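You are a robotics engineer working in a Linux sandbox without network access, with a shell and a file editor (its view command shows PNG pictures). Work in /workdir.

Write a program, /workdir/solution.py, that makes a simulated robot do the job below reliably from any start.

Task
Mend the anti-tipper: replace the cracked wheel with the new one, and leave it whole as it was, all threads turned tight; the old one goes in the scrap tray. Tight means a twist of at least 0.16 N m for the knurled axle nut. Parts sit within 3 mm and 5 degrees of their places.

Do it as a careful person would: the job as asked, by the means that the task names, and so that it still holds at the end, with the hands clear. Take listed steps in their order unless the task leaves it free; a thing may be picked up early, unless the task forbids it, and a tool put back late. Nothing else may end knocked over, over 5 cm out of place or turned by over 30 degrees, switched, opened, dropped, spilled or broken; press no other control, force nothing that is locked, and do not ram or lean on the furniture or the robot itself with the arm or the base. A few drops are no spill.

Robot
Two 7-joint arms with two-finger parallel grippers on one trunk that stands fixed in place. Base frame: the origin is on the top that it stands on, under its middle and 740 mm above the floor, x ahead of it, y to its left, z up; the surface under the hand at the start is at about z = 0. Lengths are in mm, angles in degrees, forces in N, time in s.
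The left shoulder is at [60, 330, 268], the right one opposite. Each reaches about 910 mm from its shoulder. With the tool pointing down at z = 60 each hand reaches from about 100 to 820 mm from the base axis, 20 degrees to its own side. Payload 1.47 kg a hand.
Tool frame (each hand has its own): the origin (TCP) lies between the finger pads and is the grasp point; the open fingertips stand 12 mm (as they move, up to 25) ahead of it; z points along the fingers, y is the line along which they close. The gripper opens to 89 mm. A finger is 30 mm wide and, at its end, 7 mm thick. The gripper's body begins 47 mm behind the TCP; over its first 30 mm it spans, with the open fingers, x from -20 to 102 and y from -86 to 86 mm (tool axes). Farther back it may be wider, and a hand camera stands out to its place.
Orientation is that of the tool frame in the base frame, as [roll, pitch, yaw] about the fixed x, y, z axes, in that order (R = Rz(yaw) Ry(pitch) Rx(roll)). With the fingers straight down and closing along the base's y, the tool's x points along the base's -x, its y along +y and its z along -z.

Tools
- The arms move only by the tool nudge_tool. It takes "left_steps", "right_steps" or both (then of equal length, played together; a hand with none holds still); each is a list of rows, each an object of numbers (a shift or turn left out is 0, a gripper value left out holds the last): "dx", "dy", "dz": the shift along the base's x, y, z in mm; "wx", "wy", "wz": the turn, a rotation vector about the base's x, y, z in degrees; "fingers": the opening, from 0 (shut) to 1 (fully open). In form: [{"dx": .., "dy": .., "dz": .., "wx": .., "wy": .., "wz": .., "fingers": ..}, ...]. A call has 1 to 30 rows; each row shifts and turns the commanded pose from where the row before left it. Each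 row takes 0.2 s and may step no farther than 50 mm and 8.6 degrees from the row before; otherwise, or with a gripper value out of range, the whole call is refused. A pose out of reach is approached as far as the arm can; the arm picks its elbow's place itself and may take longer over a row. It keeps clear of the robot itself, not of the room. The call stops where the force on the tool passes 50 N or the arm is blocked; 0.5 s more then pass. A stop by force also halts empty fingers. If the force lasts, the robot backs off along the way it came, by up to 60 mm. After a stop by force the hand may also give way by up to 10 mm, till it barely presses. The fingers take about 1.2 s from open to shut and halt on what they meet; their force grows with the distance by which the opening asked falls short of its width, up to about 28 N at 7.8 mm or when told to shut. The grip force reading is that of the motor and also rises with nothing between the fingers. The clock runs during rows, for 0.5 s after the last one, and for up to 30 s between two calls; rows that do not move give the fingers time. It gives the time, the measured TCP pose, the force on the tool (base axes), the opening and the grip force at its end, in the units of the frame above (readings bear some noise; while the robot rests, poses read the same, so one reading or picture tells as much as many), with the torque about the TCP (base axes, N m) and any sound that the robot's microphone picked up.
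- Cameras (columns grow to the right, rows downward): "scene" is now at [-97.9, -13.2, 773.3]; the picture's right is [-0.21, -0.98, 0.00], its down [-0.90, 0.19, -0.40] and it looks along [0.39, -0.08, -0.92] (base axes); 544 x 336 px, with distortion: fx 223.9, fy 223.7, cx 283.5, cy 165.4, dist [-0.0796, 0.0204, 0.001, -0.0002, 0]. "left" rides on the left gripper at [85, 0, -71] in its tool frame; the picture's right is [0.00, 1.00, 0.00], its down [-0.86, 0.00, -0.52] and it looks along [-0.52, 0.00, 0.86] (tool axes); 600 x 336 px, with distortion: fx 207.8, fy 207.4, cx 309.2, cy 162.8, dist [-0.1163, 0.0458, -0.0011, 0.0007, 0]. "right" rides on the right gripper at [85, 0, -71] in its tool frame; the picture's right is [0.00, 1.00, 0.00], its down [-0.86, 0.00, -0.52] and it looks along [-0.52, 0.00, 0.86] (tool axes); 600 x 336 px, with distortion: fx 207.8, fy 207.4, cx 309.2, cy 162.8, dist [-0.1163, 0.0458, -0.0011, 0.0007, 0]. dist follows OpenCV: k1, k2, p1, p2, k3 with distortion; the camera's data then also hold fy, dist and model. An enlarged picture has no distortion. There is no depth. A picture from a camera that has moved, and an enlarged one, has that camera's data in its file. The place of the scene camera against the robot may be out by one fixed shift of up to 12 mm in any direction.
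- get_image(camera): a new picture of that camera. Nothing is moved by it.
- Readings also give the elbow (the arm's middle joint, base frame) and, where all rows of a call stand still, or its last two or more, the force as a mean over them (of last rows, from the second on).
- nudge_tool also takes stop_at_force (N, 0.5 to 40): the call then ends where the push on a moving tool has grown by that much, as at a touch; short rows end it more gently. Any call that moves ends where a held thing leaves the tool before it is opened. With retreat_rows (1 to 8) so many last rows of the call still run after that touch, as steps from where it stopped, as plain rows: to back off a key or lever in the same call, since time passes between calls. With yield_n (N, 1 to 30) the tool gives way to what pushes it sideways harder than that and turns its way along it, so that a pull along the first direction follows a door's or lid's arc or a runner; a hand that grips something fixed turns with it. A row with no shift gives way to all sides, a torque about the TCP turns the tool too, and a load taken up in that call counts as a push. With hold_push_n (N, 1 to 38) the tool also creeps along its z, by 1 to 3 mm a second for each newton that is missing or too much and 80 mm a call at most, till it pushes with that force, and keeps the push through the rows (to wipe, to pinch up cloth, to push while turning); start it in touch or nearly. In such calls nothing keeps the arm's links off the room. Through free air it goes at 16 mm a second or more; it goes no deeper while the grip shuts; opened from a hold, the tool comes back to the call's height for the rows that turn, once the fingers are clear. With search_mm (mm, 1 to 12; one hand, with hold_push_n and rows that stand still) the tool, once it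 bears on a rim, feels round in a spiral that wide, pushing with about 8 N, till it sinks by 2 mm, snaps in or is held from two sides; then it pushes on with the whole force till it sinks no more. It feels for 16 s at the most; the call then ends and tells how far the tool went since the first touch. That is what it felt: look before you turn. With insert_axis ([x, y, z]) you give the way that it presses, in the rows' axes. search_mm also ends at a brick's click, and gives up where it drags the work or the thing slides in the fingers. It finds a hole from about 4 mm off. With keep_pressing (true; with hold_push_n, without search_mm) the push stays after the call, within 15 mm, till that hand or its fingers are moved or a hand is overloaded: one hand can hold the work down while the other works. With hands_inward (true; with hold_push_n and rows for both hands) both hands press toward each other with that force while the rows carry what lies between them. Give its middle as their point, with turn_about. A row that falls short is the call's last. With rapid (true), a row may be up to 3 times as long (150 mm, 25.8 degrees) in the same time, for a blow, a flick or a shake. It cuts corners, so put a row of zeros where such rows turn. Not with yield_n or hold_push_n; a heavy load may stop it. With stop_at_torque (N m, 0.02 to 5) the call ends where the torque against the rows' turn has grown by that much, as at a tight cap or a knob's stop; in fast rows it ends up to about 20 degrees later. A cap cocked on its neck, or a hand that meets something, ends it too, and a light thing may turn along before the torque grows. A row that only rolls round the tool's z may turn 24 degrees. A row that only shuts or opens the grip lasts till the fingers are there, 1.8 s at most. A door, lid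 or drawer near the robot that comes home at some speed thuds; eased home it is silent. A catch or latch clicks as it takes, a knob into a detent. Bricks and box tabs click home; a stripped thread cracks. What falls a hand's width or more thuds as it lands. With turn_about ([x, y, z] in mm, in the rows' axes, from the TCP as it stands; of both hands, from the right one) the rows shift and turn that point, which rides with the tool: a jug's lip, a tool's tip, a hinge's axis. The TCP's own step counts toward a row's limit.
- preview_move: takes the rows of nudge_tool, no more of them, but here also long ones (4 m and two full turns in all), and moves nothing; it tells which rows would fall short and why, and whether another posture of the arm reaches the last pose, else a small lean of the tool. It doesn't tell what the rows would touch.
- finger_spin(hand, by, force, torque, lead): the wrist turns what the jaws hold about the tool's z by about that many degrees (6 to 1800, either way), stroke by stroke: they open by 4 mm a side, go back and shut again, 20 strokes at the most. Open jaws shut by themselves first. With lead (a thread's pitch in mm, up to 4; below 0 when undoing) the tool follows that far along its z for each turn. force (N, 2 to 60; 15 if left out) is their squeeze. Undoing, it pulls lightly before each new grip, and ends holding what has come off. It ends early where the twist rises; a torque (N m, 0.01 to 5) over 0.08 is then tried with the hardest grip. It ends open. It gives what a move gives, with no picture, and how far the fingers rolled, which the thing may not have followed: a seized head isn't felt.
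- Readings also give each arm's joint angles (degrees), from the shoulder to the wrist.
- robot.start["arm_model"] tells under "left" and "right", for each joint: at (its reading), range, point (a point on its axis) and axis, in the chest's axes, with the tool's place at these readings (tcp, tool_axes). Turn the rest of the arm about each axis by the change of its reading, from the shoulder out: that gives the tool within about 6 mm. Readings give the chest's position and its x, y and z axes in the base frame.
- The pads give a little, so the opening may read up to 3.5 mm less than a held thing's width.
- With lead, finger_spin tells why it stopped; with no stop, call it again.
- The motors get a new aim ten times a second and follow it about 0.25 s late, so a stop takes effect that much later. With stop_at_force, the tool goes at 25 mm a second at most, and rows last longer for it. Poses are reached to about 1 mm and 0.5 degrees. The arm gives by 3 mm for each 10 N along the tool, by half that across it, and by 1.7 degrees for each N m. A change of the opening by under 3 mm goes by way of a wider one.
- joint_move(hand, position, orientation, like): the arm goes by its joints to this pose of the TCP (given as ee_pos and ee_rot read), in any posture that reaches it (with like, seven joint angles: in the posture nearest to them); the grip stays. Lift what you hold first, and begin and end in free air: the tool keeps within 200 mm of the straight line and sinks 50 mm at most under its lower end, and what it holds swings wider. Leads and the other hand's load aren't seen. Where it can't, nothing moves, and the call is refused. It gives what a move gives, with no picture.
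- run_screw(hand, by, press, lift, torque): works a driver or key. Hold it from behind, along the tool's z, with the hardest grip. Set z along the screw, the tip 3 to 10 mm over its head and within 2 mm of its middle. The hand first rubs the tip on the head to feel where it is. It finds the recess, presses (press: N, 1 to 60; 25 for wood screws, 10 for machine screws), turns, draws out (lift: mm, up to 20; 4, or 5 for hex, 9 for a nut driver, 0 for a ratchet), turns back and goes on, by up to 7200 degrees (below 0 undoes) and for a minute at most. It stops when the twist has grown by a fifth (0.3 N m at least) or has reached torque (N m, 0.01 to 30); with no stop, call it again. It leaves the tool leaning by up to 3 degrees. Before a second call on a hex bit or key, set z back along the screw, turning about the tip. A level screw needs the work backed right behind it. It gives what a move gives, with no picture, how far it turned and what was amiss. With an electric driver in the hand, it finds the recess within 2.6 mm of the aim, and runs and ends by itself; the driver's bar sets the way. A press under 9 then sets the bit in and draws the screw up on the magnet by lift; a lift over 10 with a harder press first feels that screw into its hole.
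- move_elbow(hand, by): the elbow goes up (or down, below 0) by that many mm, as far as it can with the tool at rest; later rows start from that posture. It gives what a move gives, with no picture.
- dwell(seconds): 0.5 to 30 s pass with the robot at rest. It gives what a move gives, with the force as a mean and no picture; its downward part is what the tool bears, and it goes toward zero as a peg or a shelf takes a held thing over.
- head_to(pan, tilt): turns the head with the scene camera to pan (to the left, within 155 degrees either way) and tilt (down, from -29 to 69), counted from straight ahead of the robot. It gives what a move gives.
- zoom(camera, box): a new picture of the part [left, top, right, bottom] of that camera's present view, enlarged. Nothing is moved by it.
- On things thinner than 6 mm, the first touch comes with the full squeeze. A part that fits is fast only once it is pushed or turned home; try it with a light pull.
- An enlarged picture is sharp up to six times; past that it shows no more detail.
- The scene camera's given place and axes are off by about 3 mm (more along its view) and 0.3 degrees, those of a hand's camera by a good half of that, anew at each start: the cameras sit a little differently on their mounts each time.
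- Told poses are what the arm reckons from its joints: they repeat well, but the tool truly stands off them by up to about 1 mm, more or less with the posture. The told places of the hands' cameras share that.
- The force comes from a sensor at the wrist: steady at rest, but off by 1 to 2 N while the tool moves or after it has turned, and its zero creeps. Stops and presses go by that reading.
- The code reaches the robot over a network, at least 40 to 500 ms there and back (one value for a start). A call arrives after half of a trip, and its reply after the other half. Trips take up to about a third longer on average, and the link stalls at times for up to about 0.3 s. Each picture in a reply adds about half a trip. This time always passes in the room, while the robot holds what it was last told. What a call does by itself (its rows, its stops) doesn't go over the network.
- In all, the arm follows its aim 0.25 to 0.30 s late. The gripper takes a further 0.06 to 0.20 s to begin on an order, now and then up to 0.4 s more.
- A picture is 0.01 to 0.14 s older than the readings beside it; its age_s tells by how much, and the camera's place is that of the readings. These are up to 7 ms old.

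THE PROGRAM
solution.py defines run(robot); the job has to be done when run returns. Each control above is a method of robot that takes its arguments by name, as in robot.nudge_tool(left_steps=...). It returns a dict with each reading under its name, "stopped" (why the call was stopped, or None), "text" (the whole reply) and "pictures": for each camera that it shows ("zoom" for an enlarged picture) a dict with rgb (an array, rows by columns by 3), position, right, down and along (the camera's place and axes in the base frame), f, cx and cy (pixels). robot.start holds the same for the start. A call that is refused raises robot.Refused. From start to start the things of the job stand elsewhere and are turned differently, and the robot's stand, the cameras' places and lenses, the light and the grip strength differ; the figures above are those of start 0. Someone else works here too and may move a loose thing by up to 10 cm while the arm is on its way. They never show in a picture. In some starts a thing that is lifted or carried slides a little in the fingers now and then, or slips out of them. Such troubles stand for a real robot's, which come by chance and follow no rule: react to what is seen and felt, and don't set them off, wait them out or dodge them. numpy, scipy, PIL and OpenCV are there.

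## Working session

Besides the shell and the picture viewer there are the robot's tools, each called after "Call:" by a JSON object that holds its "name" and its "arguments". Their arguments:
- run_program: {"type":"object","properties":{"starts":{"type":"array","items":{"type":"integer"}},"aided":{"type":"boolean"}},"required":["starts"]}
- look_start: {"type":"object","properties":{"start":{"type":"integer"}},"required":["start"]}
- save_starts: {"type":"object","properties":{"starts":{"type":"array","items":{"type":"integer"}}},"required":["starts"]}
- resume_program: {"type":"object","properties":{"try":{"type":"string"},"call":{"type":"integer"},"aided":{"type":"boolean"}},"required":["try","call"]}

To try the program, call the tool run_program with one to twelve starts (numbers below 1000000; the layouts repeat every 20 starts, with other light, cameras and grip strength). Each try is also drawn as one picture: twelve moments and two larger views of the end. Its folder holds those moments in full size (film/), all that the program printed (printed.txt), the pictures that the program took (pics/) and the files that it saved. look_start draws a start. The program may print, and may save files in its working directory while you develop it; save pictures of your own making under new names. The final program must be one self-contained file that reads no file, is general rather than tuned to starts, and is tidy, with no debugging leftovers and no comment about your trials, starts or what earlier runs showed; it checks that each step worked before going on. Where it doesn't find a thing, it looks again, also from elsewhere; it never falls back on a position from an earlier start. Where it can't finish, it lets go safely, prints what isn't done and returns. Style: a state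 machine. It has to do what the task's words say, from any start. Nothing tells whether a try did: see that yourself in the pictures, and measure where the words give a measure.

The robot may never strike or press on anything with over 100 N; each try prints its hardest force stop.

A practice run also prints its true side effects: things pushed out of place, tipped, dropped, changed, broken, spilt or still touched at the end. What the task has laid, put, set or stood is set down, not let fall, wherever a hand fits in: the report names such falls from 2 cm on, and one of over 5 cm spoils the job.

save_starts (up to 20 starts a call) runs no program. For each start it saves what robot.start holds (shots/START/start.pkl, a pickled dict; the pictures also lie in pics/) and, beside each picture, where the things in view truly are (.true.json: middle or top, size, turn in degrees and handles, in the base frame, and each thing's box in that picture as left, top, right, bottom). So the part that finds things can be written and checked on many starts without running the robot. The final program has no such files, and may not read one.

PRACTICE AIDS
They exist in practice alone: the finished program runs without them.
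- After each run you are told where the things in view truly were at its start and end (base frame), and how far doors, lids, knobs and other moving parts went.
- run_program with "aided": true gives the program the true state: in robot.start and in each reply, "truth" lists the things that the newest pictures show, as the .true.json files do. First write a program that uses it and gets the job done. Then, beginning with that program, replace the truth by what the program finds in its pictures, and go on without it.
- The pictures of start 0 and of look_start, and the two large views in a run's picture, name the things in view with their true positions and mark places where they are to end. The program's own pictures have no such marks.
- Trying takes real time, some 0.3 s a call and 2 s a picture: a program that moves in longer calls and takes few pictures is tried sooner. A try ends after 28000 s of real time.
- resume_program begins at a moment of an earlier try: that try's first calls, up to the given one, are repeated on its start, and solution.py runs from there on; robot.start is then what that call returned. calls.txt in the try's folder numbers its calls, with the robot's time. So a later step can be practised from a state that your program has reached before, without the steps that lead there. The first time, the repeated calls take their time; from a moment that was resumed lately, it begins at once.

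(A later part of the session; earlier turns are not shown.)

```bash
cd /workdir && cat src/b_vision.py; cat src/z_dev.py; cat dev/mk.sh dev/lg.sh dev/p6.py
```

```text
# ---------------------------------------------------------------------------- seeing

def ramp(value, low, high):
    return np.clip((value - low) / (high - low), 0, 1)


def turn_2d(angle):
    cos, sin = np.cos(np.radians(angle)), np.sin(np.radians(angle))
    return np.array([[cos, -sin], [sin, cos]])


def angle_between(a, b):
    return np.degrees(np.arccos(np.clip(np.dot(a, b), -1, 1)))


def square_grid(centre, half, cell):
    """The xy places of the cells of a square, indexed by x and then by y."""
    steps = np.arange(-round(half / cell), round(half / cell) + 1) * cell
    return np.stack(np.meshgrid(steps + centre[0], steps + centre[1], indexing='ij'), -1)


def at_height(xy, z):
    xy = np.asarray(xy, float)[..., :2]
    return np.concatenate([xy, np.full(xy.shape[:-1] + (1,), float(z))], -1)


def in_line(eye, points, z):
    """Where the lines from `eye` through the points are at height z."""
    return eye + (points - eye) * (eye[2] - z) / (eye[2] - points[..., 2:])


def colour_planes(picture):
    """Brightness, red against green and blue against green, as logarithms."""
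    logs = np.log(picture['rgb'].astype(np.float32) + 6)
    return np.dstack([logs.mean(2), logs[..., 0] - logs[..., 1], logs[..., 2] - logs[..., 1]])


def table_colour(picture):
    """The colour planes' values on the green table, or None if too little of it shows."""
    planes = cv2.blur(colour_planes(picture), (5, 5)).reshape(-1, 3)
    green = (planes[:, 1] + planes[:, 2] < -0.2) & (np.abs(planes[:, 1] - planes[:, 2]) < 0.4)
    return np.median(planes[green], 0) if green.mean() > 0.03 else None


class View:
    """A picture with its camera. Its colours are counted from those of the table."""

    def __init__(self, picture, table, shift):
        self.position = np.asarray(picture['position'], float) + shift
        self.axes = np.array([picture['right'], picture['down'], picture['along']], float)
        self.focal = np.array([picture['f'], picture.get('fy', picture['f'])])
        self.middle = np.array([picture['cx'], picture['cy']])
        self.distortion = picture.get('dist', np.zeros(5))
        self.size = np.array(picture['rgb'].shape[1::-1])
        self.planes = cv2.GaussianBlur(colour_planes(picture), (0, 0), 0.8) - table

    def project(self, points):
        local = (np.asarray(points, float) - self.position) @ self.axes.T
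        x, y = np.moveaxis(local[..., :2] / np.maximum(local[..., 2:], 1.0), -1, 0)
        k1, k2, p1, p2 = self.distortion[:4]
        square = x * x + y * y
        stretch = 1 + k1 * square + k2 * square ** 2
        bent = [x * stretch + 2 * p1 * x * y + p2 * (square + 2 * x * x),
                y * stretch + 2 * p2 * x * y + p1 * (square + 2 * y * y)]
        return np.stack(bent, -1) * self.focal + self.middle

    def pixels_per_mm(self, point):
        return self.focal[0] / max((point - self.position) @ self.axes[2], 1.0)

    def shows(self, pixels):
        return np.all((pixels >= 1) & (pixels <= self.size - 2), -1)

    def sample(self, pixels):
        pixels = np.clip(pixels, -1, self.size).astype(np.float32)
        return cv2.remap(self.planes, pixels, None, cv2.INTER_LINEAR, borderMode=cv2.BORDER_REPLICATE)

    def kinds(self, grid, z):
        """How much each cell of a level grid at height z looks like each kind of colour, 0 to 1."""
        pixels = self.project(at_height(grid, z))
        shown = self.shows(pixels).astype(np.float32)
        cell = grid[1, 0, 0] - grid[0, 0, 0]
        planes = self.sample(pixels)
        light = planes[..., 0] - cv2.GaussianBlur(planes[..., 0], (0, 0), 10 / cell)
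        red, blue = np.moveaxis(cv2.GaussianBlur(planes[..., 1:], (0, 0), 1 / cell), -1, 0)
        kinds = {'table': 1 - ramp(np.hypot(red, blue), 0.08, 0.14), 'red': ramp(red, 0.55, 0.85),
                 'dark': ramp(-light, 0.0, 0.2)}
        kinds['brown'] = ramp(red - blue, 0.2, 0.32) * (1 - kinds['red'])
        kinds['grey'] = ramp(red, 0.05, 0.12) * ramp(blue, -0.02, 0.05) * (1 - kinds['red'])
        kinds['pale'] = kinds['grey'] * (1 - kinds['brown']) * ramp(light, 0.0, 0.15)
        kinds.update({'not ' + name: 1 - share for name, share in kinds.items()})
        return {name: (share * shown).astype(np.float32) for name, share in kinds.items()}

    def changes(self, earlier, grid, z):
        """How much each cell of a level millimetre grid differs from what an earlier view showed, 0 to 1."""
        points = at_height(grid, z)
        change = self.sample(self.project(points)) - earlier.sample(earlier.project(points))
        change[..., 0] = (change[..., 0] - cv2.GaussianBlur(change[..., 0], (0, 0), 15)) / 2
        return ramp(np.linalg.norm(cv2.GaussianBlur(change, (0, 0), 1.5), axis=-1), 0.05, 0.13)


def ring_mean(cells, inner, outer):
    """For each cell of a millimetre grid, the mean over a ring round it."""
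    radius = np.linalg.norm(square_grid((0, 0), outer, 1.0), axis=-1)
    ring = ((radius >= inner) & (radius <= outer)).astype(np.float32)
    return cv2.filter2D(cells, -1, ring / ring.sum())


def spot(view, part, centre, half, height, earlier=()):
    """Scored places near `centre`, best first, that show the part's colours or a new thing of its size."""
    grid = square_grid(centre, half + 40, 1.0)
    kinds = view.kinds(grid, height + part.face)
    colours = [ring_mean(kinds[kind], inner, outer) for inner, outer, kind in part.rings]
    score = np.prod(colours, 0)
    for other in earlier:
        changed = view.changes(other, grid, height + part.face)
        new = ring_mean(changed * kinds['not table'], 0, 0.8 * part.radius)
        alone = ring_mean(1 - changed, part.radius + 6, part.radius + 16) ** 2
        on_table = ramp(ring_mean(kinds['table'] + kinds['red'], 0, 50), 0.1, 0.35)
        score += new * alone * on_table * (0.5 + colours[0])
    peaks = (score > 0.15) & (score >= cv2.dilate(score, np.ones((25, 25))))
    peaks &= np.abs(grid - np.asarray(centre)[:2]).max(-1) <= half
    order = np.argsort(-score[peaks])
    return [(score[peaks][i], at_height(grid[peaks][i], height)) for i in order[:20]]


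@dataclass
class Tray:
    centre: np.ndarray
    yaw: float

    def corners(self, margin):
        signs = np.array([[1, 1], [1, -1], [-1, -1], [-1, 1]])
        return self.centre + (signs * (TRAY_HALF + margin)) @ turn_2d(self.yaw).T

    def beyond(self, points):
        """How far points lie outside the tray's rim; below 0 inside it."""
        return (np.abs((points[..., :2] - self.centre) @ turn_2d(self.yaw)) - TRAY_HALF).max(-1)


def spot_tray(view, centre, half):
    """The red tray within `half` of `centre`, or None."""
    grid = square_grid(centre, half + 100, 2.0)
    low, high = view.kinds(grid, TRAY_FLOOR), view.kinds(grid, TRAY_RIM)
    red = np.minimum(low['red'], high['red'])
    evidence = red - np.maximum(low['table'], high['table'])
    best, tray = 0.35, None
    for yaw in range(0, 180, 3):
        beyond = Tray(np.zeros(2), yaw).beyond(square_grid((0, 0), 100, 2.0))
        inside, around = (beyond <= 0).astype(np.float32), ((beyond > 0) & (beyond < 10)).astype(np.float32)
        score = (cv2.filter2D(evidence, -1, inside, borderType=cv2.BORDER_CONSTANT)
                 - cv2.filter2D(red, -1, around, borderType=cv2.BORDER_CONSTANT)) / inside.sum()
        if score.max() > best:
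            best, tray = score.max(), Tray(grid[np.unravel_index(score.argmax(), score.shape)], yaw)
    return tray


@dataclass
class Place:
    """Where a part is: its middle and its axis; and how much of its edges a picture showed there."""
    centre: np.ndarray
    axis: np.ndarray
    match: float = 0.0      # the share of the edges that showed
    support: float = 0.0    # the length of those that showed, less that of those that did not

    @property
    def tilt(self):
        return angle_between(self.axis, UP)

    @property
    def bearing(self):
        """The direction toward which it tilts."""
        return np.degrees(np.arctan2(self.axis[1], self.axis[0]))

    def is_near(self, other):
        return np.linalg.norm(self.centre - other.centre) < 8 and angle_between(self.axis, other.axis) < 12

    def circles(self, circles, count=72):
        """Points on circles round the axis, by circle and then by angle."""
        across = np.linalg.svd(self.axis[None])[2][1:]
        angles = np.linspace(0, 2 * np.pi, count, endpoint=False)
        spokes = np.column_stack([np.cos(angles), np.sin(angles)]) @ across
        return np.array([self.centre + radius * spokes + height * self.axis for radius, height in circles])


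def silhouette(view, body, place):
    """The points of a body that make its outline in the view."""
    points = place.circles(body.outline).reshape(-1, 3)
    return points[cv2.convexHull(view.project(points).astype(np.float32), returnPoints=False).ravel()]


def edge_along(view, loop):
    """Points a millimetre apart along a closed loop, each with the loop's normal in the view."""
    loop = np.vstack([loop, loop[:1]])
    way = np.r_[0, np.cumsum(np.linalg.norm(np.diff(loop, axis=0), axis=1))]
    loop = np.column_stack([np.interp(np.arange(0, way[-1], 1.0), way, column) for column in loop.T])
    along = view.project(np.roll(loop, -1, 0)) - view.project(np.roll(loop, 1, 0))
    along /= np.linalg.norm(along, axis=1, keepdims=True) + 1e-9
    return np.hstack([loop, along[:, ::-1] * [1, -1]])


def depth_within(view, hull, points):
    """How far within an outline the points show, in mm; below 0 outside it."""
    polygon = view.project(hull).astype(np.float32)
    depths = [cv2.pointPolygonTest(polygon, tuple(pixel), True) for pixel in view.project(points)]
    return np.array(depths) / view.pixels_per_mm(hull[0])


def visible_edges(view, stack, place):
    """Points on the edges that a stack of parts shows, and their normals in the view."""
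    edges = np.empty((0, 5))
    for part in stack:
        own = Place(place.centre + (part.seat - stack[0].seat) * place.axis, place.axis)
        facing = (view.position - own.centre) @ own.axis / np.linalg.norm(view.position - own.centre)
        for body in part.bodies if facing > 0 else reversed(part.bodies):
            hull = silhouette(view, body, own)
            edges = np.vstack([edges[depth_within(view, hull, edges[:, :3]) < -0.3], edge_along(view, hull)])
            for rim in own.circles([rim for rim in body.rims if np.sign(rim[1]) * facing > 0.2]):
                rim = edge_along(view, rim)
                edges = np.vstack([edges, rim[depth_within(view, hull, rim[:, :3]) > 0.7]])
    edges = edges[view.shows(view.project(edges[:, :3]))]
    return edges[:, :3], edges[:, 3:]


def contrast_at(view, pixels, normals, width):
    """The contrast across edge points (first index), each taken together with its neighbours."""
    across = normals[:, None] * width
    return np.linalg.norm(cv2.blur(view.sample(pixels + across) - view.sample(pixels - across), (1, 5)), axis=-1)


def best_shift(view, points, normals, reach):
    """The shift across the view, in mm, that lays the most points on edges."""
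    scale = view.pixels_per_mm(points.mean(0))
    shifts = square_grid((0, 0), reach, reach / 16).reshape(-1, 2)
    contrast = contrast_at(view, view.project(points)[:, None] + shifts * scale, normals, max(1.0, scale * reach / 20))
    return shifts[np.tanh(contrast / 0.15).mean(0).argmax()]


def nearest_edges(view, points, normals, reach):
    """For each point, the way along its normal to the plainest edge within reach, and how that edge stands out."""
    offsets = np.linspace(-max(reach, 1.6), max(reach, 1.6), 61)
    scale = view.pixels_per_mm(points.mean(0))
    line = view.project(points)[:, None] + normals[:, None] * offsets[:, None] * scale
    contrast = contrast_at(view, line, normals, max(1.0, 0.3 * scale))
    best = np.argmax(contrast * (1 - 0.7 * (offsets / reach) ** 2) * (np.abs(offsets) <= reach), 1)
    return offsets[best], contrast[np.arange(len(best)), best] - np.percentile(contrast, 30, axis=1)


def fit(view, stack, guess, slack, frame=np.eye(3)):
    """Move a stack of parts (lowest first) from a guess till its edges lie on those in the view.

    `slack` tells how sure the guess is: mm along, and degrees about, the three axes of `frame`.
    """
    slack = np.r_[slack[:3], np.radians(slack[3:])]
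    change, place = np.zeros(6), guess
    for reach in (None, 3, 2.5, 2, 1.5, 1, 1, 0.7, 0.7):
        points, normals = visible_edges(view, stack, place)
        if len(points) < 20:
            return Place(guess.centre, guess.axis)
        if reach:
            offsets, contrast = nearest_edges(view, points, normals, reach)
        else:
            shift = best_shift(view, points, normals, max(10, 0.6 * stack[0].radius))
            offsets, contrast, reach = normals @ shift, 1.0, 3
        pixels, scale = view.project(points), view.pixels_per_mm(points.mean(0))
        slope = np.column_stack([((view.project(points + unit) - pixels) * normals).sum(1) for unit in np.eye(3)])
        slope = np.hstack([slope @ frame, np.cross(points - place.centre, slope) @ frame]) / scale
        step = np.zeros(6)
        for spread in (reach, reach / 2, reach / 3, reach / 4):
            weight = ramp(contrast, 0.03, 0.25) / (1 + ((offsets - slope @ step) / spread) ** 2) ** 2 / reach ** 2
            step = np.linalg.solve(slope.T @ (weight[:, None] * slope) + np.diag(slack ** -2.0),
                                   slope.T @ (weight * offsets) - change / slack ** 2)
        change += step
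        place = Place(guess.centre + frame @ change[:3], Rotation.from_rotvec(frame @ change[3:]).apply(guess.axis))
    offsets, contrast = nearest_edges(view, *visible_edges(view, stack, place), 1.6)
    shown = (np.abs(offsets) < 0.5) & (contrast > 0.045)
    place.match, place.support = shown.mean(), shown.sum() - (~shown).sum()
    return place


def fit_resting(view, part, point, floor, propped=False):
    """The best fit of a part where the view shows `point`: at rest on a floor, or propped on something there."""
    tilts, slack = part.tilts, (8, 8, 0.5, 5, 5, 20)
    if propped:
        tilts, slack, floor = range(0, max(tilts) + 1, 30), (8, 8, 10, 15, 15, 20), floor + part.half
    places = []
    for tilt in tilts:
        centre = in_line(view.position, point, floor + part.stand(tilt))
        for bearing in range(0, 360, 20) if 0 < tilt < 180 else [0]:
            axis = Rotation.from_euler('yz', [tilt, bearing], degrees=True).apply(UP)
            places.append(fit(view, [part], Place(centre, axis), slack))
    best = max(places, key=lambda place: place.support)
    if min(best.tilt, 180 - best.tilt) < 6:
        best.axis = np.sign(best.axis[2]) * UP
    if best.tilt > 90 and 180 not in part.tilts:
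        best.axis = -best.axis
    return best


class Room:
    """How much room there is round the things on the table.

    Known things count with their own shapes. Whatever else hides the table from the scene camera
    counts as CLUTTER_TOP high, and as taller where it hides both a point and the table under it,
    till a hand's camera sees the table through that place.
    """
    CLUTTER_TOP = 75.0
    LEVELS = np.array([0, 15, 30, 45, 60, CLUTTER_TOP + 1, 100, 130, 170])
    CELL = 3.0

    def __init__(self, axle, tray, mounted):
        self.axle, self.tray, self.mounted = axle, tray, mounted
        self.lying = {}
        self.grid = square_grid((200, 0), 480, self.CELL)
        self.solid = self.distances = None

    def map(self, view):
        """Take the clutter from the scene camera's view."""
        def shadow(points):
            on_table = in_line(view.position, points, 0)[..., :2]
            return ((on_table - self.grid[0, 0]) / self.CELL)[..., ::-1].astype(np.float32)
        clutter = (view.kinds(self.grid, 0)['table'] < 0.5).astype(np.uint8)
        known = [Place(at_height(centre, 0), UP).circles([(radius + 5, bottom), (radius + 5, top)])
                 for centre, radius, bottom, top in self.drums()]
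        known += [np.array([at_height(self.tray.corners(9), z) for z in (0, TRAY_RIM)])] if self.tray else []
        for points in known:
            cv2.fillConvexPoly(clutter, cv2.convexHull(shadow(points.reshape(-1, 3)).astype(np.int32)), 0)
        clutter = cv2.morphologyEx(clutter, cv2.MORPH_OPEN, np.ones((3, 3), np.uint8))
        self.solid = np.array([cv2.remap(clutter, shadow(at_height(self.grid, z)), None, cv2.INTER_NEAREST)
                               for z in self.LEVELS])
        self.solid[self.LEVELS > self.CLUTTER_TOP] &= clutter
        self.measure()

    def measure(self):
        """For each level, how far each cell is from the clutter that stands at least that high."""
        taken = np.maximum.accumulate(self.solid[::-1])[::-1]
        self.distances = self.CELL * np.array([cv2.distanceTransform(1 - cells, cv2.DIST_L2, 3)
                                               - cv2.distanceTransform(cells, cv2.DIST_L2, 3) for cells in taken])

    def carve(self, view):
        """Clear the places through which a hand's camera sees the table."""
        for z, cells in zip(self.LEVELS, self.solid):
            cells[cv2.blur(view.kinds(self.grid, z)['table'], (2, 2)) > 0.8] = 0
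        self.measure()

    def enter(self, part, place):
        self.lying[part] = place
        self.solid[:, np.linalg.norm(self.grid - place.centre[:2], axis=-1) < part.radius + 4] = 0
        self.measure()

    def drums(self, but=None):
        """The axle and the parts, but for one, as upright drums: middle, radius, bottom and top."""
        drums = [(self.axle, 16, 0, BAR_TOP), (self.axle, 5, BAR_TOP, STUD_TOP)]
        drums += [(self.axle, part.radius, part.seat - part.half, part.seat + part.half) for part in self.mounted]
        return drums + [(place.centre[:2], part.radius, 0, place.centre[2] + part.stand(place.tilt))
                        for part, place in self.lying.items() if part is not but]

    def clearance(self, points, part=None, centre=None):
        """Each point's distance from the nearest thing, leaving out a part at `centre` and what is under it."""
        level = np.clip(np.searchsorted(self.LEVELS, points[..., 2], 'right') - 1, 0, None)
        cell = np.clip(np.round((points[..., :2] - self.grid[0, 0]) / self.CELL), 0, len(self.grid) - 1).astype(int)
        clear = self.distances[level, cell[..., 0], cell[..., 1]]
        for middle, radius, _, top in self.drums(but=part):
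            if part is None or np.linalg.norm(middle - centre[:2]) > (radius if top < centre[2] else 8):
                aside = np.linalg.norm(points[..., :2] - middle, axis=-1) - radius
                clear = np.minimum(clear, np.maximum(aside, points[..., 2] - top))
        if self.tray:
            aside = np.abs(self.tray.beyond(points) + TRAY_WALL / 2) - TRAY_WALL / 2
            clear = np.minimum(clear, np.maximum(aside, points[..., 2] - TRAY_RIM))
        return clear

    def floor(self, part, centre):
        """The height of what is under the part's middle: a wheel, the tray or the table."""
        tops = [top for middle, radius, _, top in self.drums(but=part)
                if radius > part.radius and top < centre[2] and np.linalg.norm(middle - centre[:2]) < radius - 2]
        return max([*tops, TRAY_FLOOR if self.tray and self.tray.beyond(centre) < 0 else 0.0])

    def landing(self, part, eye, point):
        """Where the part's middle is if, seen from `eye`, it rests in line with `point`."""
        for floor in sorted([top for *_, top in self.drums(but=part)] + [TRAY_FLOOR], reverse=True):
            centre = in_line(eye, point, floor + part.half)
            if self.floor(part, centre) == floor:
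                return centre
        return in_line(eye, point, part.half)

    def way_out(self, part, place):
        """The level shift that takes a part through the most room into the most room."""
        shifts = at_height([np.outer([15, 30, 45], turn_2d(angle)[:, 0]) for angle in range(0, 360, 10)], 0)
        clear = self.clearance(at_height(place.centre, 0) + shifts, part, place.centre)
        best = np.argmax(clear.min(1) + clear.mean(1))
        return shifts[best, clear[best].argmax()]

    def free_spots(self):
        """Some bare places before the robot, apart from each other, with a cost for being cramped or far off."""
        points = at_height(self.grid[::3, ::3].reshape(-1, 2), 0)
        points = points[(points[:, 0] > 100) & (np.abs(points[:, 1]) < 260)]
        points = points[self.tray.beyond(points) > 0] if self.tray else points
        costs = (np.clip(55 - self.clearance(points), 0, None) / 4
                 + np.linalg.norm(points[:, :2] - self.axle, axis=1) / 50 + np.clip(240 - points[:, 0], 0, None) / 12)
        spots = []
        for i in np.argsort(costs):
            if all(np.linalg.norm(points[i] - other) > 40 for _, other in spots):
                spots.append((costs[i], points[i]))
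            if len(spots) == 8:
                break
        return spots




# ---- development only: logging against the truth
import json as _json, traceback as _tb, pickle as _pk
_LOG=open('log.txt','w',buffering=1); _REC=[]
_NAMES={'cracked wheel':'cracked wheel','new wheel':'new wheel','axle nut':'knurled axle nut','axle cap':'axle cap'}
np.set_printoptions(precision=1,suppress=True,linewidth=200)
_STD=('ee_pos','ee_rot','ft_force','wrist_torque','opening','gripper_force','joint angles','elbow')
class _Proxy:
    def __init__(s,r): s._r=r; s.n=0; s.t=0; s.truth={}; s.start=r.start; s.Refused=r.Refused; s.pv=0; s.pic=-1; s.job=None; s.quiet=0
    def __getattr__(s,name):
        f=getattr(s._r,name)
        def call(**k):
            s.n+=1
            r=f(**k)
            if name=='preview_move': s.pv+=1; return r
            s.t=r.get('time',s.t)
            if name in('get_image','zoom'):
                s.pic+=1; s.truth={}
                for t in r.get('truth',[]):
                    if 'centre' in t: s.truth[t['name']]=t
            else:
                ex=[l.replace('the force on the tool changed by as much as was asked; the commanded pose now lies on the row','TOUCH@@').split('@@')[0].replace('approached as far as the arm can: ','')[:170] for l in r['text'].split('\n') if l and not l.startswith(('left_','right_','chest','head','time','left joints allow','right joints allow','stops so far'))]
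                h=k.get('hand') or ('left' if 'left_steps' in k else 'right')
                if ex or name!='nudge_tool': log(name,h,{a:b for a,b in k.items() if 'steps' not in a and a not in('hand','insert_axis','position','orientation','like')},r[h+'_ee_pos'],r[h+'_ee_rot'],'op',r[h+'_opening'],ex)
            return r
        return call
def log(*a): print('%4d %6.1f'%(_P.n,_P.t),*a,file=_LOG)
def _true(part): return _P.truth.get(_NAMES[part.name])
def _show(tag,part,p):
    t=_true(part)
    if p is None: log('  ',tag,part.name,'NONE',t and (t['centre'],t['tilt']))
    else: log('  ',tag,part.name,p.centre,'tilt %.1f b %.0f m %.2f'%(p.tilt,p.bearing,p.match),*(('ERR',p.centre-t['centre'],'true tilt',t['tilt']) if t else ()))
def _rec(kind,view,stack,p,**k):
    _REC.append(dict(kind=kind,pic=_P.pic,stack=[q.name for q in stack],pos=view.position.tolist(),table=[float(x) for x in _P.table],centre=p.centre.tolist(),axis=p.axis.tolist(),match=p.match,true=_true(stack[0]),**k))
_fit=fit
def fit(view,stack,guess,slack,frame=np.eye(3)):
    p=_fit(view,stack,guess,slack,frame)
    if not _P.quiet: _rec('fit',view,stack,p,guess=guess.centre.tolist(),gaxis=guess.axis.tolist(),slack=list(slack),frame=frame.tolist())
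    if len(stack)>1: _show('stack',stack[0],p)
    return p
_fr=fit_resting
def fit_resting(view,part,point,floor,propped=False):
    _P.quiet=1; p=_fr(view,part,point,floor,propped); _P.quiet=0
    _rec('prop' if propped else 'rest',view,[part],p,point=point.tolist(),floor=floor); _show('prop' if propped else 'rest',part,p); return p
_Vi=View.__init__
def _vi(s,p,table,shift): _P.table=table; _Vi(s,p,table,shift)
View.__init__=_vi
def _wrap(name,after=None,cls=Job):
    f=getattr(cls,name)
    def g(s,*a,**k):
        if not after: log('>',name,*[getattr(x,'name',x) for x in a])
        r=f(s,*a,**k)
        if after: after(s,r,*a)
        return r
    setattr(cls,name,g)
def _pl(s,r,*a):
    c,p,h=r[1]
    log('   plan',h.part.name,r[0].name,p,'' if h.grip is Grip.ACROSS else h.grip.name,'x%d'%h.centre[0] if h.centre[0] else '','cost %.0f'%c,'previews',_P.pv,'clear %.0f'%s.room.clearance(to_base(p,hand_points(h.width,h.opening)),h.part,to_base(p,h.centre)).min()); _P.pv=0
_wrap('go',lambda s,r,*a: None,Arm); _go=Arm.go
def _g(s,*way,**o):
    if o.get('stop_at_force')==10: log('   GUARDED',s.name,way[-1])
    return _go(s,*way,**o)
Arm.go=_g
_wrap('drag',lambda s,r,shift: log('   drag',shift,s.aim),Arm)
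def _sv(s,r):
    t=_P.truth.get('scrap tray')
    log('   survey tray',s.tray and (s.tray.centre,s.tray.yaw),t and (t['centre'][:2],t['yaw']),*([(p.name[:8],pl.centre[:2].round().tolist(),_true(p) and (round(np.linalg.norm(pl.centre[:2]-_true(p)['centre'][:2])),_true(p)['tilt'])) for p,pl in s.room.lying.items()] if s.room else []))
    if s.room:
        for p in s.last_seen:
            if p not in s.room.lying and p not in s.mounted and not s.holder(p): log('   NOT SEEN',p.name,_true(p))
_wrap('plan',_pl); _wrap('survey',_sv); _wrap('calibrate',lambda s,r,arm: log('   calibrated',arm.name,arm.axle,arm.camera.error))
_wrap('see_on_axle',lambda s,r,arm,part:_show('on axle',part,r)); _wrap('see_held',lambda s,r,arm:_show('held',arm.load.part,r))
_wrap('grip',lambda s,r,hold: log('   grip',s.name,hold.part.name,hold.centre,hold.lean,'op',s.read('opening'),'q',s.read('joint angles').round(),'elbow',s.read('elbow').round()),Arm)
for _n in 'find_work take_off_cap take_off_nut scrap_wheel put_on_wheel put_on_nut tighten_nut put_on_cap check recover pick_up set_aside'.split(): _wrap(_n)
def _si(s,*a): Exception.__init__(s,*a); log('SETBACK',*a)
Setback.__init__=_si
_st=spot_tray
def spot_tray(view,centre,half):
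    r=_st(view,centre,half); t=_P.truth.get('scrap tray')
    if half<200: log('   tray',r,t and (t['centre'],t['yaw']))
    return r
def main(job): job.run()
def run(robot):
    global _P
    _P=_Proxy(robot)
    try: main(Job(_P))
    except Exception as e: log(_tb.format_exc()); print('CRASH',repr(e))
    finally: _json.dump(_REC,open('fits.json','w'))
cd /workdir; cat src/a_parts.py src/b_vision.py src/c_arm.py src/d_job.py > final.py
if [ "$1" = final ]; then cp final.py solution.py; else cat final.py src/z_dev.py $1 > solution.py; fi
python3 -c "import ast;ast.parse(open('/workdir/solution.py').read())"; wc -l final.py
# usage: lg.sh rundir from to [width]  (compact log)
awk -v a=${2:-0} -v b=${3:-99999} '$1>=a && $1<=b' $1/log.txt | grep -v "\[.stops so far\|calibrated\|stack \|finger_spin\|heard: pop\|survey tray\|'stop_at_force': 3}.*TOUCH" | sed -E 's/ +/ /g; s/\[ /[/g; s/\. / /g; s/ \]/]/g; s/axle //; s/nudge_tool //; s/previews/pv/' | cut -c1-${4:-170}

# chaos: drop the load again and again, each time on a real carry; a lost part ends only that trial
import random as _rnd
def main(job):
    rng=_rnd.Random(int(abs(sum(job.robot.start['left_ee_pos']))*1000)+SALT)
    done=set(); st={'left':None,'state':None}
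    for n in 'take_off_cap take_off_nut scrap_wheel put_on_wheel put_on_nut put_on_cap'.split():
        def w(f,n=n):
            def g():
                st['state']=n; return f()
            return g
        setattr(job,n,w(getattr(job,n)))
    for arm in job.arms:
        def nudge(rows,arm=arm,f=arm.nudge,**o):
            if arm.load and st['state'] not in done and 'dx' in rows[0]:
                if st['left'] is None:
                    st['left']=rng.uniform(0,1)*(150 if st['state'] in ('take_off_cap','take_off_nut','scrap_wheel') else 200)+25
                for i,r in enumerate(rows):
                    st['left']-=np.linalg.norm([r['dx'],r['dy'],r['dz']])
                    if st['left']<0:
                        done.add(st['state']); st['left']=None; part=arm.load.part
                        if i and not f(rows[:i],**o): return False
                        k=arm.name+'_steps'; job.robot.nudge_tool(**{k:[dict(r,fingers=(arm.load.width+6)/89)]+[{'dz':0.0}]*3})
                        arm.reply=job.robot.nudge_tool(**{k:[{'fingers':0.0}]}); arm.aim=arm.pose
                        job.robot.get_image(camera='scene')
                        log('CHAOS drop',part.name,'from',arm.aim,'to',_true(part) and (_true(part)['centre'],_true(part)['tilt']))
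                        return f([{'dz':0.0}])
            elif not arm.load and not any(a.load for a in job.arms) and st['left'] is not None:
                st['left']=None
            return f(rows,**o)
        arm.nudge=nudge
    job.run()
SALT=1
ATTEMPTS=7
import builtins as _b
def print(*a,**k):
    if k or 'While' not in a[0]: _b.print(*a,**k)
```

```bash
cd /workdir && ls runs/037* | head -30; ls runs/037*/start34* ; sh dev/lg.sh runs/037/start34 370 1010 190 | grep -v "rest \|prop " | head -150
```

```text
runs/037_start20:
calls.txt
film
film.png
fits.json
log.txt
pics
printed.txt
solution.py

runs/037_start21:
calls.txt
film
film.png
fits.json
log.txt
pics
printed.txt
solution.py

runs/037_start22:
calls.txt
film
film.png
fits.json
log.txt
pics
printed.txt
solution.py
ls: cannot access 'runs/037*/start34*': No such file or directory
awk: fatal: cannot open file `runs/037/start34/log.txt' for reading: No such file or directory
```

```bash
cd /workdir && sh dev/lg.sh runs/037_start34 370 1010 190 | grep -v "rest \|prop " | head -170
```

```text
 376 785.7 plan nut right [226.8 198.7 26.2 0 -65 75] x10 cost 60 pv 8 clear 3
 376 785.7 GUARDED right [226.8 198.7 140 0 -65 75]
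 378 792.1 right {} [200.3, 162.9, 139.3] [179.9, -31.8, 108.7] op 33.1 ['heard: thud']
 380 793.5 CHAOS drop nut from [200.3 162.9 139.3 -0.1 -31.8 108.7] to ([217.0, 269.0, 7.0], 180)
 381 794.4 SETBACK the nut has left the fingers
 381 794.4 > recover nut
 382 794.4 plan nut right [149.9 -50.4 94.2 0 0 105] cost 0 pv 1 clear 17
 388 798.8 on axle nut NONE ([217.0, 269.0, 7.0], 180)
 389 798.8 plan nut right [149.9 -50.4 94.2 0 0 75] cost 0 pv 1 clear 16
 393 801.4 on axle nut NONE ([217.0, 269.0, 7.0], 180)
 393 801.4 > put_on_nut
 393 801.4 > pick_up nut
 397 809.2 joint_move right {} [299.3, -359.9, 349.9] [179.9, 0.1, 0.2] op 0.0 []
 400 809.2 plan nut right [217 262 27.2 0 0 -45] cost 5 pv 2 clear 12
 406 823.5 plan nut right [218.5 266.8 31.3 0 35 -60] x10 cost 51 pv 1 clear 3
 418 840.3 grip right nut [11.2 0 21.7] -145 op 27.6 q [-67 -51 127 106 96 58 68.] elbow [3 -85 427.]
 419 845.3 > set_aside right
 420 845.3 plan nut right [233 -41.6 26.2 0 -65 -90] x11 cost 46 pv 2 clear 6
 425 865.2 > pick_up nut
 429 874.6 joint_move right {} [300.1, -359.3, 349.5] [179.8, 0.0, 0.2] op 41.5 []
 432 874.6 plan nut right [227 -69 27.2 0 0 -60] cost 4 pv 2 clear 7
 440 886.8 plan nut right [223.5 -69.7 55.9 0 0 -75] TOP cost 32 pv 1 clear 15
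 449 906.5 drag [15 -26 0.] [238.5 -95.5 49.4 0.1 0 -74.8]
 456 914.5 plan nut right [228 -89 27.2 0 0 180] cost 5 pv 3 clear 11
 462 928.8 plan nut right [229.6 -88.3 27.3 0 0 180] cost 61 pv 1 clear 11
 475 946.4 grip right nut [0 -0 20.2] -180 op 27.6 q [59 -6 -4 164 -1 22 -124.] elbow [75 -313 565.]
 476 951.6 > set_aside right
 477 951.6 plan nut right [277.7 132 26.2 0 -65 0] cost 69 pv 2 clear 17
 484 977.3 > pick_up nut
 488 983.9 joint_move right {} [300.0, -360.0, 349.3] [-179.8, 0.2, 0.1] op 42.4 []
 491 983.9 plan nut right [304.2 129.3 27.2 0 0 165] x-5 cost 8 pv 2 clear 9
 497 1000.7 plan nut right [309.8 133.8 31.4 0 35 135] x10 cost 50 pv 1 clear 3
 508 1017.4 grip right nut [11.2 0 21.7] -145 op 28.1 q [63 40 13 97 -42 70 -37.] elbow [154 -123 460.]
 509 1022.4 > set_aside right
 510 1022.4 plan nut right [233 -41.6 26.2 0 -65 -90] x11 cost 48 pv 2 clear 6
 510 1022.4 GUARDED right [233 -41.6 140 0 -65 -90]
 516 1048.0 > pick_up nut
 520 1056.1 joint_move right {} [300.4, -359.5, 350.1] [-179.9, 0.2, 0.1] op 42.0 []
 523 1056.1 plan nut right [238 -70 27.2 0 0 135] cost 5 pv 2 clear 6
 529 1069.5 plan nut right [235.1 -70.5 55.8 0 0 135] TOP cost 31 pv 1 clear 14
 538 1085.3 drag [-2.6 -14.8 0] [235.2 -83.3 53.4 -0.3 0 134.9]
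 545 1094.7 plan nut right [232 -89 27.2 0 0 180] cost 5 pv 3 clear 11
 551 1109.8 plan nut right [234.1 -89.4 29.9 0 12 120] x5 cost 59 pv 1 clear 3
 564 1129.2 grip right nut [5.5 -0 22.1] -168 op 27.6 q [40 -3 19 159 -18 31 -46.] elbow [75 -295 563.]
 565 1131.6 right {'stop_at_force': 20} [233.0, -90.0, 64.3] [-179.6, 11.8, 120.1] op 0.0 ['stopped in row 9 (right hand): the held thing left the tool; the commanded pose is now the measure
 565 1131.6 SETBACK the nut has left the fingers
 565 1131.6 > recover nut
 567 1135.4 plan nut right [149.9 -50.4 94.2 0 0 75] cost 0 pv 2 clear 17
 571 1138.2 on axle nut NONE ([234.0, -93.0, 7.0], 180)
 572 1138.2 plan nut right [149.9 -50.4 94.2 0 0 45] cost 0 pv 1 clear 8
 576 1140.8 on axle nut NONE ([234.0, -93.0, 7.0], 180)
 576 1140.8 > put_on_nut
 576 1140.8 > pick_up nut
 582 1144.7 plan nut right [233 -94 27.2 0 0 180] cost 5 pv 2 clear 6
 588 1159.9 plan nut right [234.4 -92.5 43.2 0 0 180] TOP cost 59 pv 1 clear 10
 599 1180.2 drag [-2.6 14.8 0] [233.7 -77.5 39 0 0 179.8]
 606 1191.3 plan nut right [231 -79 27.2 0 0 135] cost 4 pv 3 clear 10
 614 1205.5 plan nut right [233 -79 29.8 0 12 120] x5 cost 58 pv 1 clear 6
 626 1225.0 grip right nut [5.5 -0 22.1] -168 op 27.1 q [61 -2 -1 157 -20 32 -42.] elbow [83 -291 562.]
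 627 1230.1 > set_aside right
 628 1230.1 plan nut right [242 181.7 26.2 0 -65 90] x5 cost 62 pv 2 clear 3
 635 1252.7 > pick_up nut
 641 1258.5 plan nut right [245 202 27.2 0 0 0] cost 5 pv 2 clear 9
 652 1271.8 plan nut right [186.9 311.1 31.2 0 35 -45] x-10 cost 108 pv 1 clear -19
 652 1271.8 GUARDED right [186.9 311.1 140 0 35 -45]
 669 1334.2 joint_move right {} [300.3, -359.4, 350.1] [179.9, -0.1, 0.1] op 42.4 []
 670 1334.2 plan nut left [208 356.4 31.1 0 24 -30] x-10 cost 172 pv 6 clear -26
 670 1334.2 GUARDED left [208 356.4 140 0 24 -30]
 687 1371.9 plan nut right [359.1 123.9 31.2 0 35 135] x-10 cost 102 pv 2 clear -20
 687 1371.9 GUARDED right [359.1 123.9 140 0 35 135]
 704 1423.1 plan nut left [321.1 239.1 31.2 0 35 -135] x-10 cost 108 pv 2 clear -18
 704 1423.1 GUARDED left [321.1 239.1 140 0 35 -135]
 772 1463.5 SETBACK no hand can reach the place for the nut
 775 1463.5 plan nut right [201 -398.1 28.7 0 -55 90] x10 cost 333 pv 55 clear -80
 775 1463.5 GUARDED right [201 -398.1 140 0 -55 90]
 794 1518.7 plan nut right [290.3 303.5 31.1 0 24 195] x-10 cost 72 pv 3 clear -10
 794 1518.7 GUARDED right [290.3 303.5 140 0 24 195]
 812 1586.3 plan nut right [290 329.2 31.2 0 35 210] x-10 cost 65 pv 1 clear -7
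 812 1586.3 GUARDED right [290 329.2 140 0 35 210]
 831 1650.9 plan nut left [102.3 41.3 31.1 0 24 45] x10 cost 31 pv 2 clear -2
 847 1686.7 plan nut right [241 2 27.2 0 0 30] cost 2 pv 2 clear 10
 857 1691.6 SETBACK the nut does not show anywhere in reach
 857 1691.6 > recover nut
 858 1691.6 plan nut right [149.9 -50.4 94.2 0 0 30] cost 0 pv 1 clear 21
 862 1718.8 on axle nut NONE ([242.0, 202.0, 14.0], 90)
 863 1718.8 plan nut right [149.9 -50.4 94.2 0 0 0] cost 0 pv 1 clear 23
 867 1721.5 on axle nut NONE ([242.0, 202.0, 14.0], 90)
 867 1721.5 > put_on_nut
 867 1721.5 > pick_up nut
 873 1725.3 plan nut right [245 202 27.2 0 0 75] cost 5 pv 2 clear 6
 879 1739.7 plan nut right [241.7 204.5 55.9 0 0 75] TOP cost 13 pv 1 clear 17
 888 1756.7 drag [-5.2 -29.5 0] [236.6 174.1 45.4 -0.1 0.2 74.7]
 895 1765.4 plan nut right [240 177 27.2 0 0 0] cost 4 pv 3 clear 25
 901 1778.2 plan nut right [239 181.8 27.2 0 0 0] cost 2 pv 1 clear 32
 912 1793.1 grip right nut [0 -0 20.2] 0 op 26.8 q [32 40 43 110 -38 46 95.] elbow [225 -186 469.]
 914 1798.3 plan nut right [149.9 -50.4 94.2 0 0 0] cost 0 pv 2 clear 9
 918 1802.3 held nut [151.1 -50.2 119.1] tilt 1.4 b -178 m 0.94 ERR [0.1 0.8 -0.9] true tilt 0
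 921 1821.2 right {'hold_push_n': 6.0, 'search_mm': 4} [149.4, -49.0, 100.5] [179.8, -0.4, 0.7] op 26.8 ['the right tool went since the first touch: [0.2, 0.2, -0.3]', 'stopped in row 10 (ri
 924 1822.3 on axle nut [150.2 -49.2 80.2] tilt 1.3 b 169 m 0.93 ERR [0.2 0.8 -0.8] true tilt 0
 924 1822.3 > tighten_nut
 926 1824.9 plan nut right [149.9 -50.4 94.2 0 0 0] cost 0 pv 1 clear 9
 931 1827.3 on axle nut [150.2 -49.4 80.6] tilt 1.5 b 173 m 0.92 ERR [0.2 0.6 -0.4] true tilt 0
 936 1882.7 on axle nut [150.2 -49.2 78.2] tilt 1.4 b 164 m 0.88 ERR [0.2 0.8 -0.8] true tilt 0
 941 1936.6 on axle nut [150.2 -49.4 75.7] tilt 1.4 b 174 m 0.90 ERR [0.2 0.6 -0.3] true tilt 0
 946 1991.3 on axle nut [150.2 -49.1 73.4] tilt 1.5 b 164 m 0.86 ERR [0.2 0.9 -0.6] true tilt 0
 951 2005.8 on axle nut [150.3 -49.4 73.2] tilt 1.4 b 154 m 0.85 ERR [0.3 0.6 -0.8] true tilt 0
 954 2009.5 plan nut right [149.9 -50.4 94.2 0 0 0] cost 0 pv 1 clear 9
 959 2012.1 on axle nut [150.1 -49.2 73.9] tilt 1.8 b 167 m 0.92 ERR [0.1 0.8 -0.1] true tilt 0
 961 2016.4 grip right nut [0 0 20.] 0.0 op 27.6 q [37 -26 38 161 24 42 55.] elbow [-30 -358 550.]
 972 2025.3 > put_on_cap
 972 2025.3 > pick_up cap
 979 2031.3 plan cap right [240 -2 27.2 0 0 30] cost 3 pv 2 clear 9
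 985 2042.2 plan cap right [238 -1.1 27.2 0 0 30] cost 0 pv 1 clear 11
 996 2056.6 grip right cap [-0 -0 20.] 0 op 18.0 q [52 6 9 149 -2 25 34.] elbow [105 -259 554.]
 998 2061.8 plan cap right [149.9 -50.4 108.8 0 0 30] x0 cost 0 pv 2 clear 21
1002 2066.1 CHAOS drop cap from [149.4 -51.2 140.1 0 0 29.7] to ([321.0, 39.0, 9.0], 123)
1003 2067.0 SETBACK the cap has left the fingers
1003 2067.0 > recover cap
1004 2067.0 plan cap right [149.9 -50.4 108.8 0 0 0] cost 0 pv 1 clear 26
1008 2069.2 on axle cap NONE ([321.0, 39.0, 9.0], 123)
1009 2069.2 plan cap right [149.9 -50.4 108.8 0 0 -30] cost 0 pv 1 clear 29
```

View /workdir/runs/037_start34/film.png

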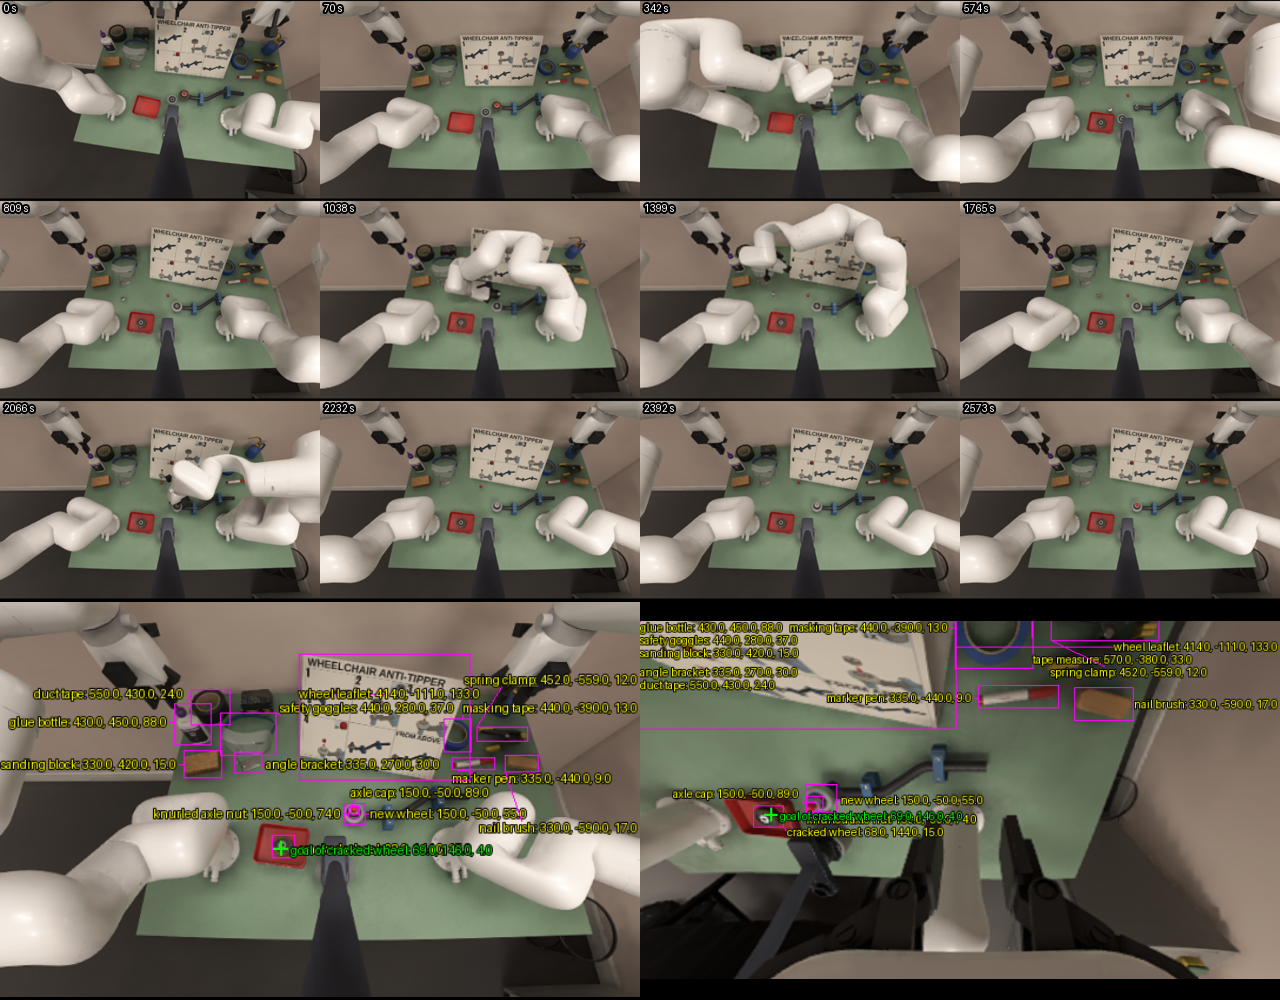

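```bash
cd /workdir && sh dev/lg.sh runs/037_start34 255 381 210 | grep -v "rest \|prop " | head -70; cat runs/037_start34/printed.txt | tail -20
```

```text
 255 567.0 plan new wheel left [96.5 32.5 26.3 0 12 60] cost 10 pv 3 clear 3
 261 584.9 plan new wheel left [94.8 35.6 26.4 0 12 60] x-5 cost 28 pv 1 clear 2
 272 608.0 grip left new wheel [-4.5 -0 16.4] 12 op 56.9 q [30 -12 62 166 64 18 91.] elbow [4 308 560.]
 276 614.7 CHAOS drop new wheel from [95.2 35.5 104.6 -0.1 12.1 60] to ([92.0, 30.0, 11.0], 0)
 277 615.5 SETBACK the new wheel has left the fingers
 277 615.5 > recover new wheel
 279 617.7 plan new wheel left [149.9 -50.4 69 0 0 -75] cost 4 pv 2 clear 4
 283 622.8 on new wheel NONE ([92.0, 30.0, 11.0], 0)
 287 627.4 plan new wheel right [149.9 -50.4 69 0 0 90] cost 4 pv 2 clear 10
 292 633.8 on new wheel NONE ([92.0, 30.0, 11.0], 0)
 292 633.8 > put_on_wheel
 292 633.8 > pick_up new wheel
 298 638.3 plan new wheel right [98.3 43.3 26.3 0 12 75] x-10 cost 15 pv 2 clear 3
 304 653.6 plan new wheel right [93.3 32.9 26.3 0 12 60] cost 9 pv 1 clear 3
 315 676.3 grip right new wheel [0.3 0 15.4] 12 op 56.9 q [-22 -43 105 136 54 62 -18.] elbow [-114 -204 474.]
 317 681.5 plan new wheel right [149.1 -47.5 70.1 0 12 105] x0 cost 0 pv 2 clear 9
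 317 681.5 GUARDED right [149.1 -47.5 140 0 12 105]
 321 686.9 held new wheel [150.1 -48.4 123.8] tilt 0.8 b 77 m 0.93 ERR [0.1 -0.4 -1.2] true tilt 1
 324 698.0 right {'hold_push_n': 6.0, 'search_mm': 4} [149.9, -47.6, 75.5] [179.9, 12.2, 105.0] op 56.9 ['the right tool went since the first touch: [-0.1, -0.9, -21.2]', 'stopped in row 10 (right hand): it san
 325 704.3 right {'hold_push_n': 6.0, 'search_mm': 4} [149.7, -47.6, 75.5] [179.8, 12.2, 105.0] op 56.9 ['the right tool went since the first touch: [-0.2, 0.0, 0.0]', 'stopped in row 10 (right hand): it sank a
 326 708.9 right {'hold_push_n': 6.0, 'search_mm': 4} [150.2, -47.4, 75.5] [-179.9, 12.1, 105.2] op 56.9 ['the right tool went since the first touch: [0.5, 0.1, 0.1]', 'stopped in row 10 (right hand): it sank a
 326 708.9 SETBACK the new wheel does not go down on the axle
 326 708.9 > recover new wheel
 327 712.1 > put_on_wheel
 333 718.1 plan new wheel right [149.1 -47.5 70.1 0 12 105] x0 cost 4 pv 2 clear 9
 338 729.5 held new wheel [149.5 -48.7 118.3] tilt 0.7 b 101 m 0.95 ERR [-0.5 0.3 -1.7] true tilt 0
 341 740.1 right {'hold_push_n': 6.0, 'search_mm': 4} [149.8, -47.7, 75.5] [-180.0, 12.3, 104.9] op 56.9 ['the right tool went since the first touch: [-0.6, -1.5, -21.7]', 'stopped in row 10 (right hand): it sa
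 344 741.3 on new wheel [149.7 -49.9 53.6] tilt 0.9 b 126 m 0.96 ERR [-0.3 0.1 -1.4] true tilt 0
 344 741.3 > put_on_nut
 344 741.3 > pick_up nut
 351 749.6 plan nut right [153 99 27.2 0 0 0] cost 4 pv 2 clear 12
 357 762.3 plan nut right [154.1 102.3 31.2 0 24 165] x10 cost 56 pv 1 clear 8
 368 780.7 grip right nut [10.7 -0 21.6] -156 op 27.1 q [-36 -35 123 131 10 36 -83.] elbow [-69 -183 492.]
 369 785.7 > set_aside right
 376 785.7 plan nut right [226.8 198.7 26.2 0 -65 75] x10 cost 60 pv 8 clear 3
 376 785.7 GUARDED right [226.8 198.7 140 0 -65 75]
 378 792.1 right {} [200.3, 162.9, 139.3] [179.9, -31.8, 108.7] op 33.1 ['heard: thud']
 380 793.5 CHAOS drop nut from [200.3 162.9 139.3 -0.1 -31.8 108.7] to ([217.0, 269.0, 7.0], 180)
 381 794.4 SETBACK the nut has left the fingers
 381 794.4 > recover nut
The nut is tight: 0.38 N m.
The anti-tipper is mended.
```

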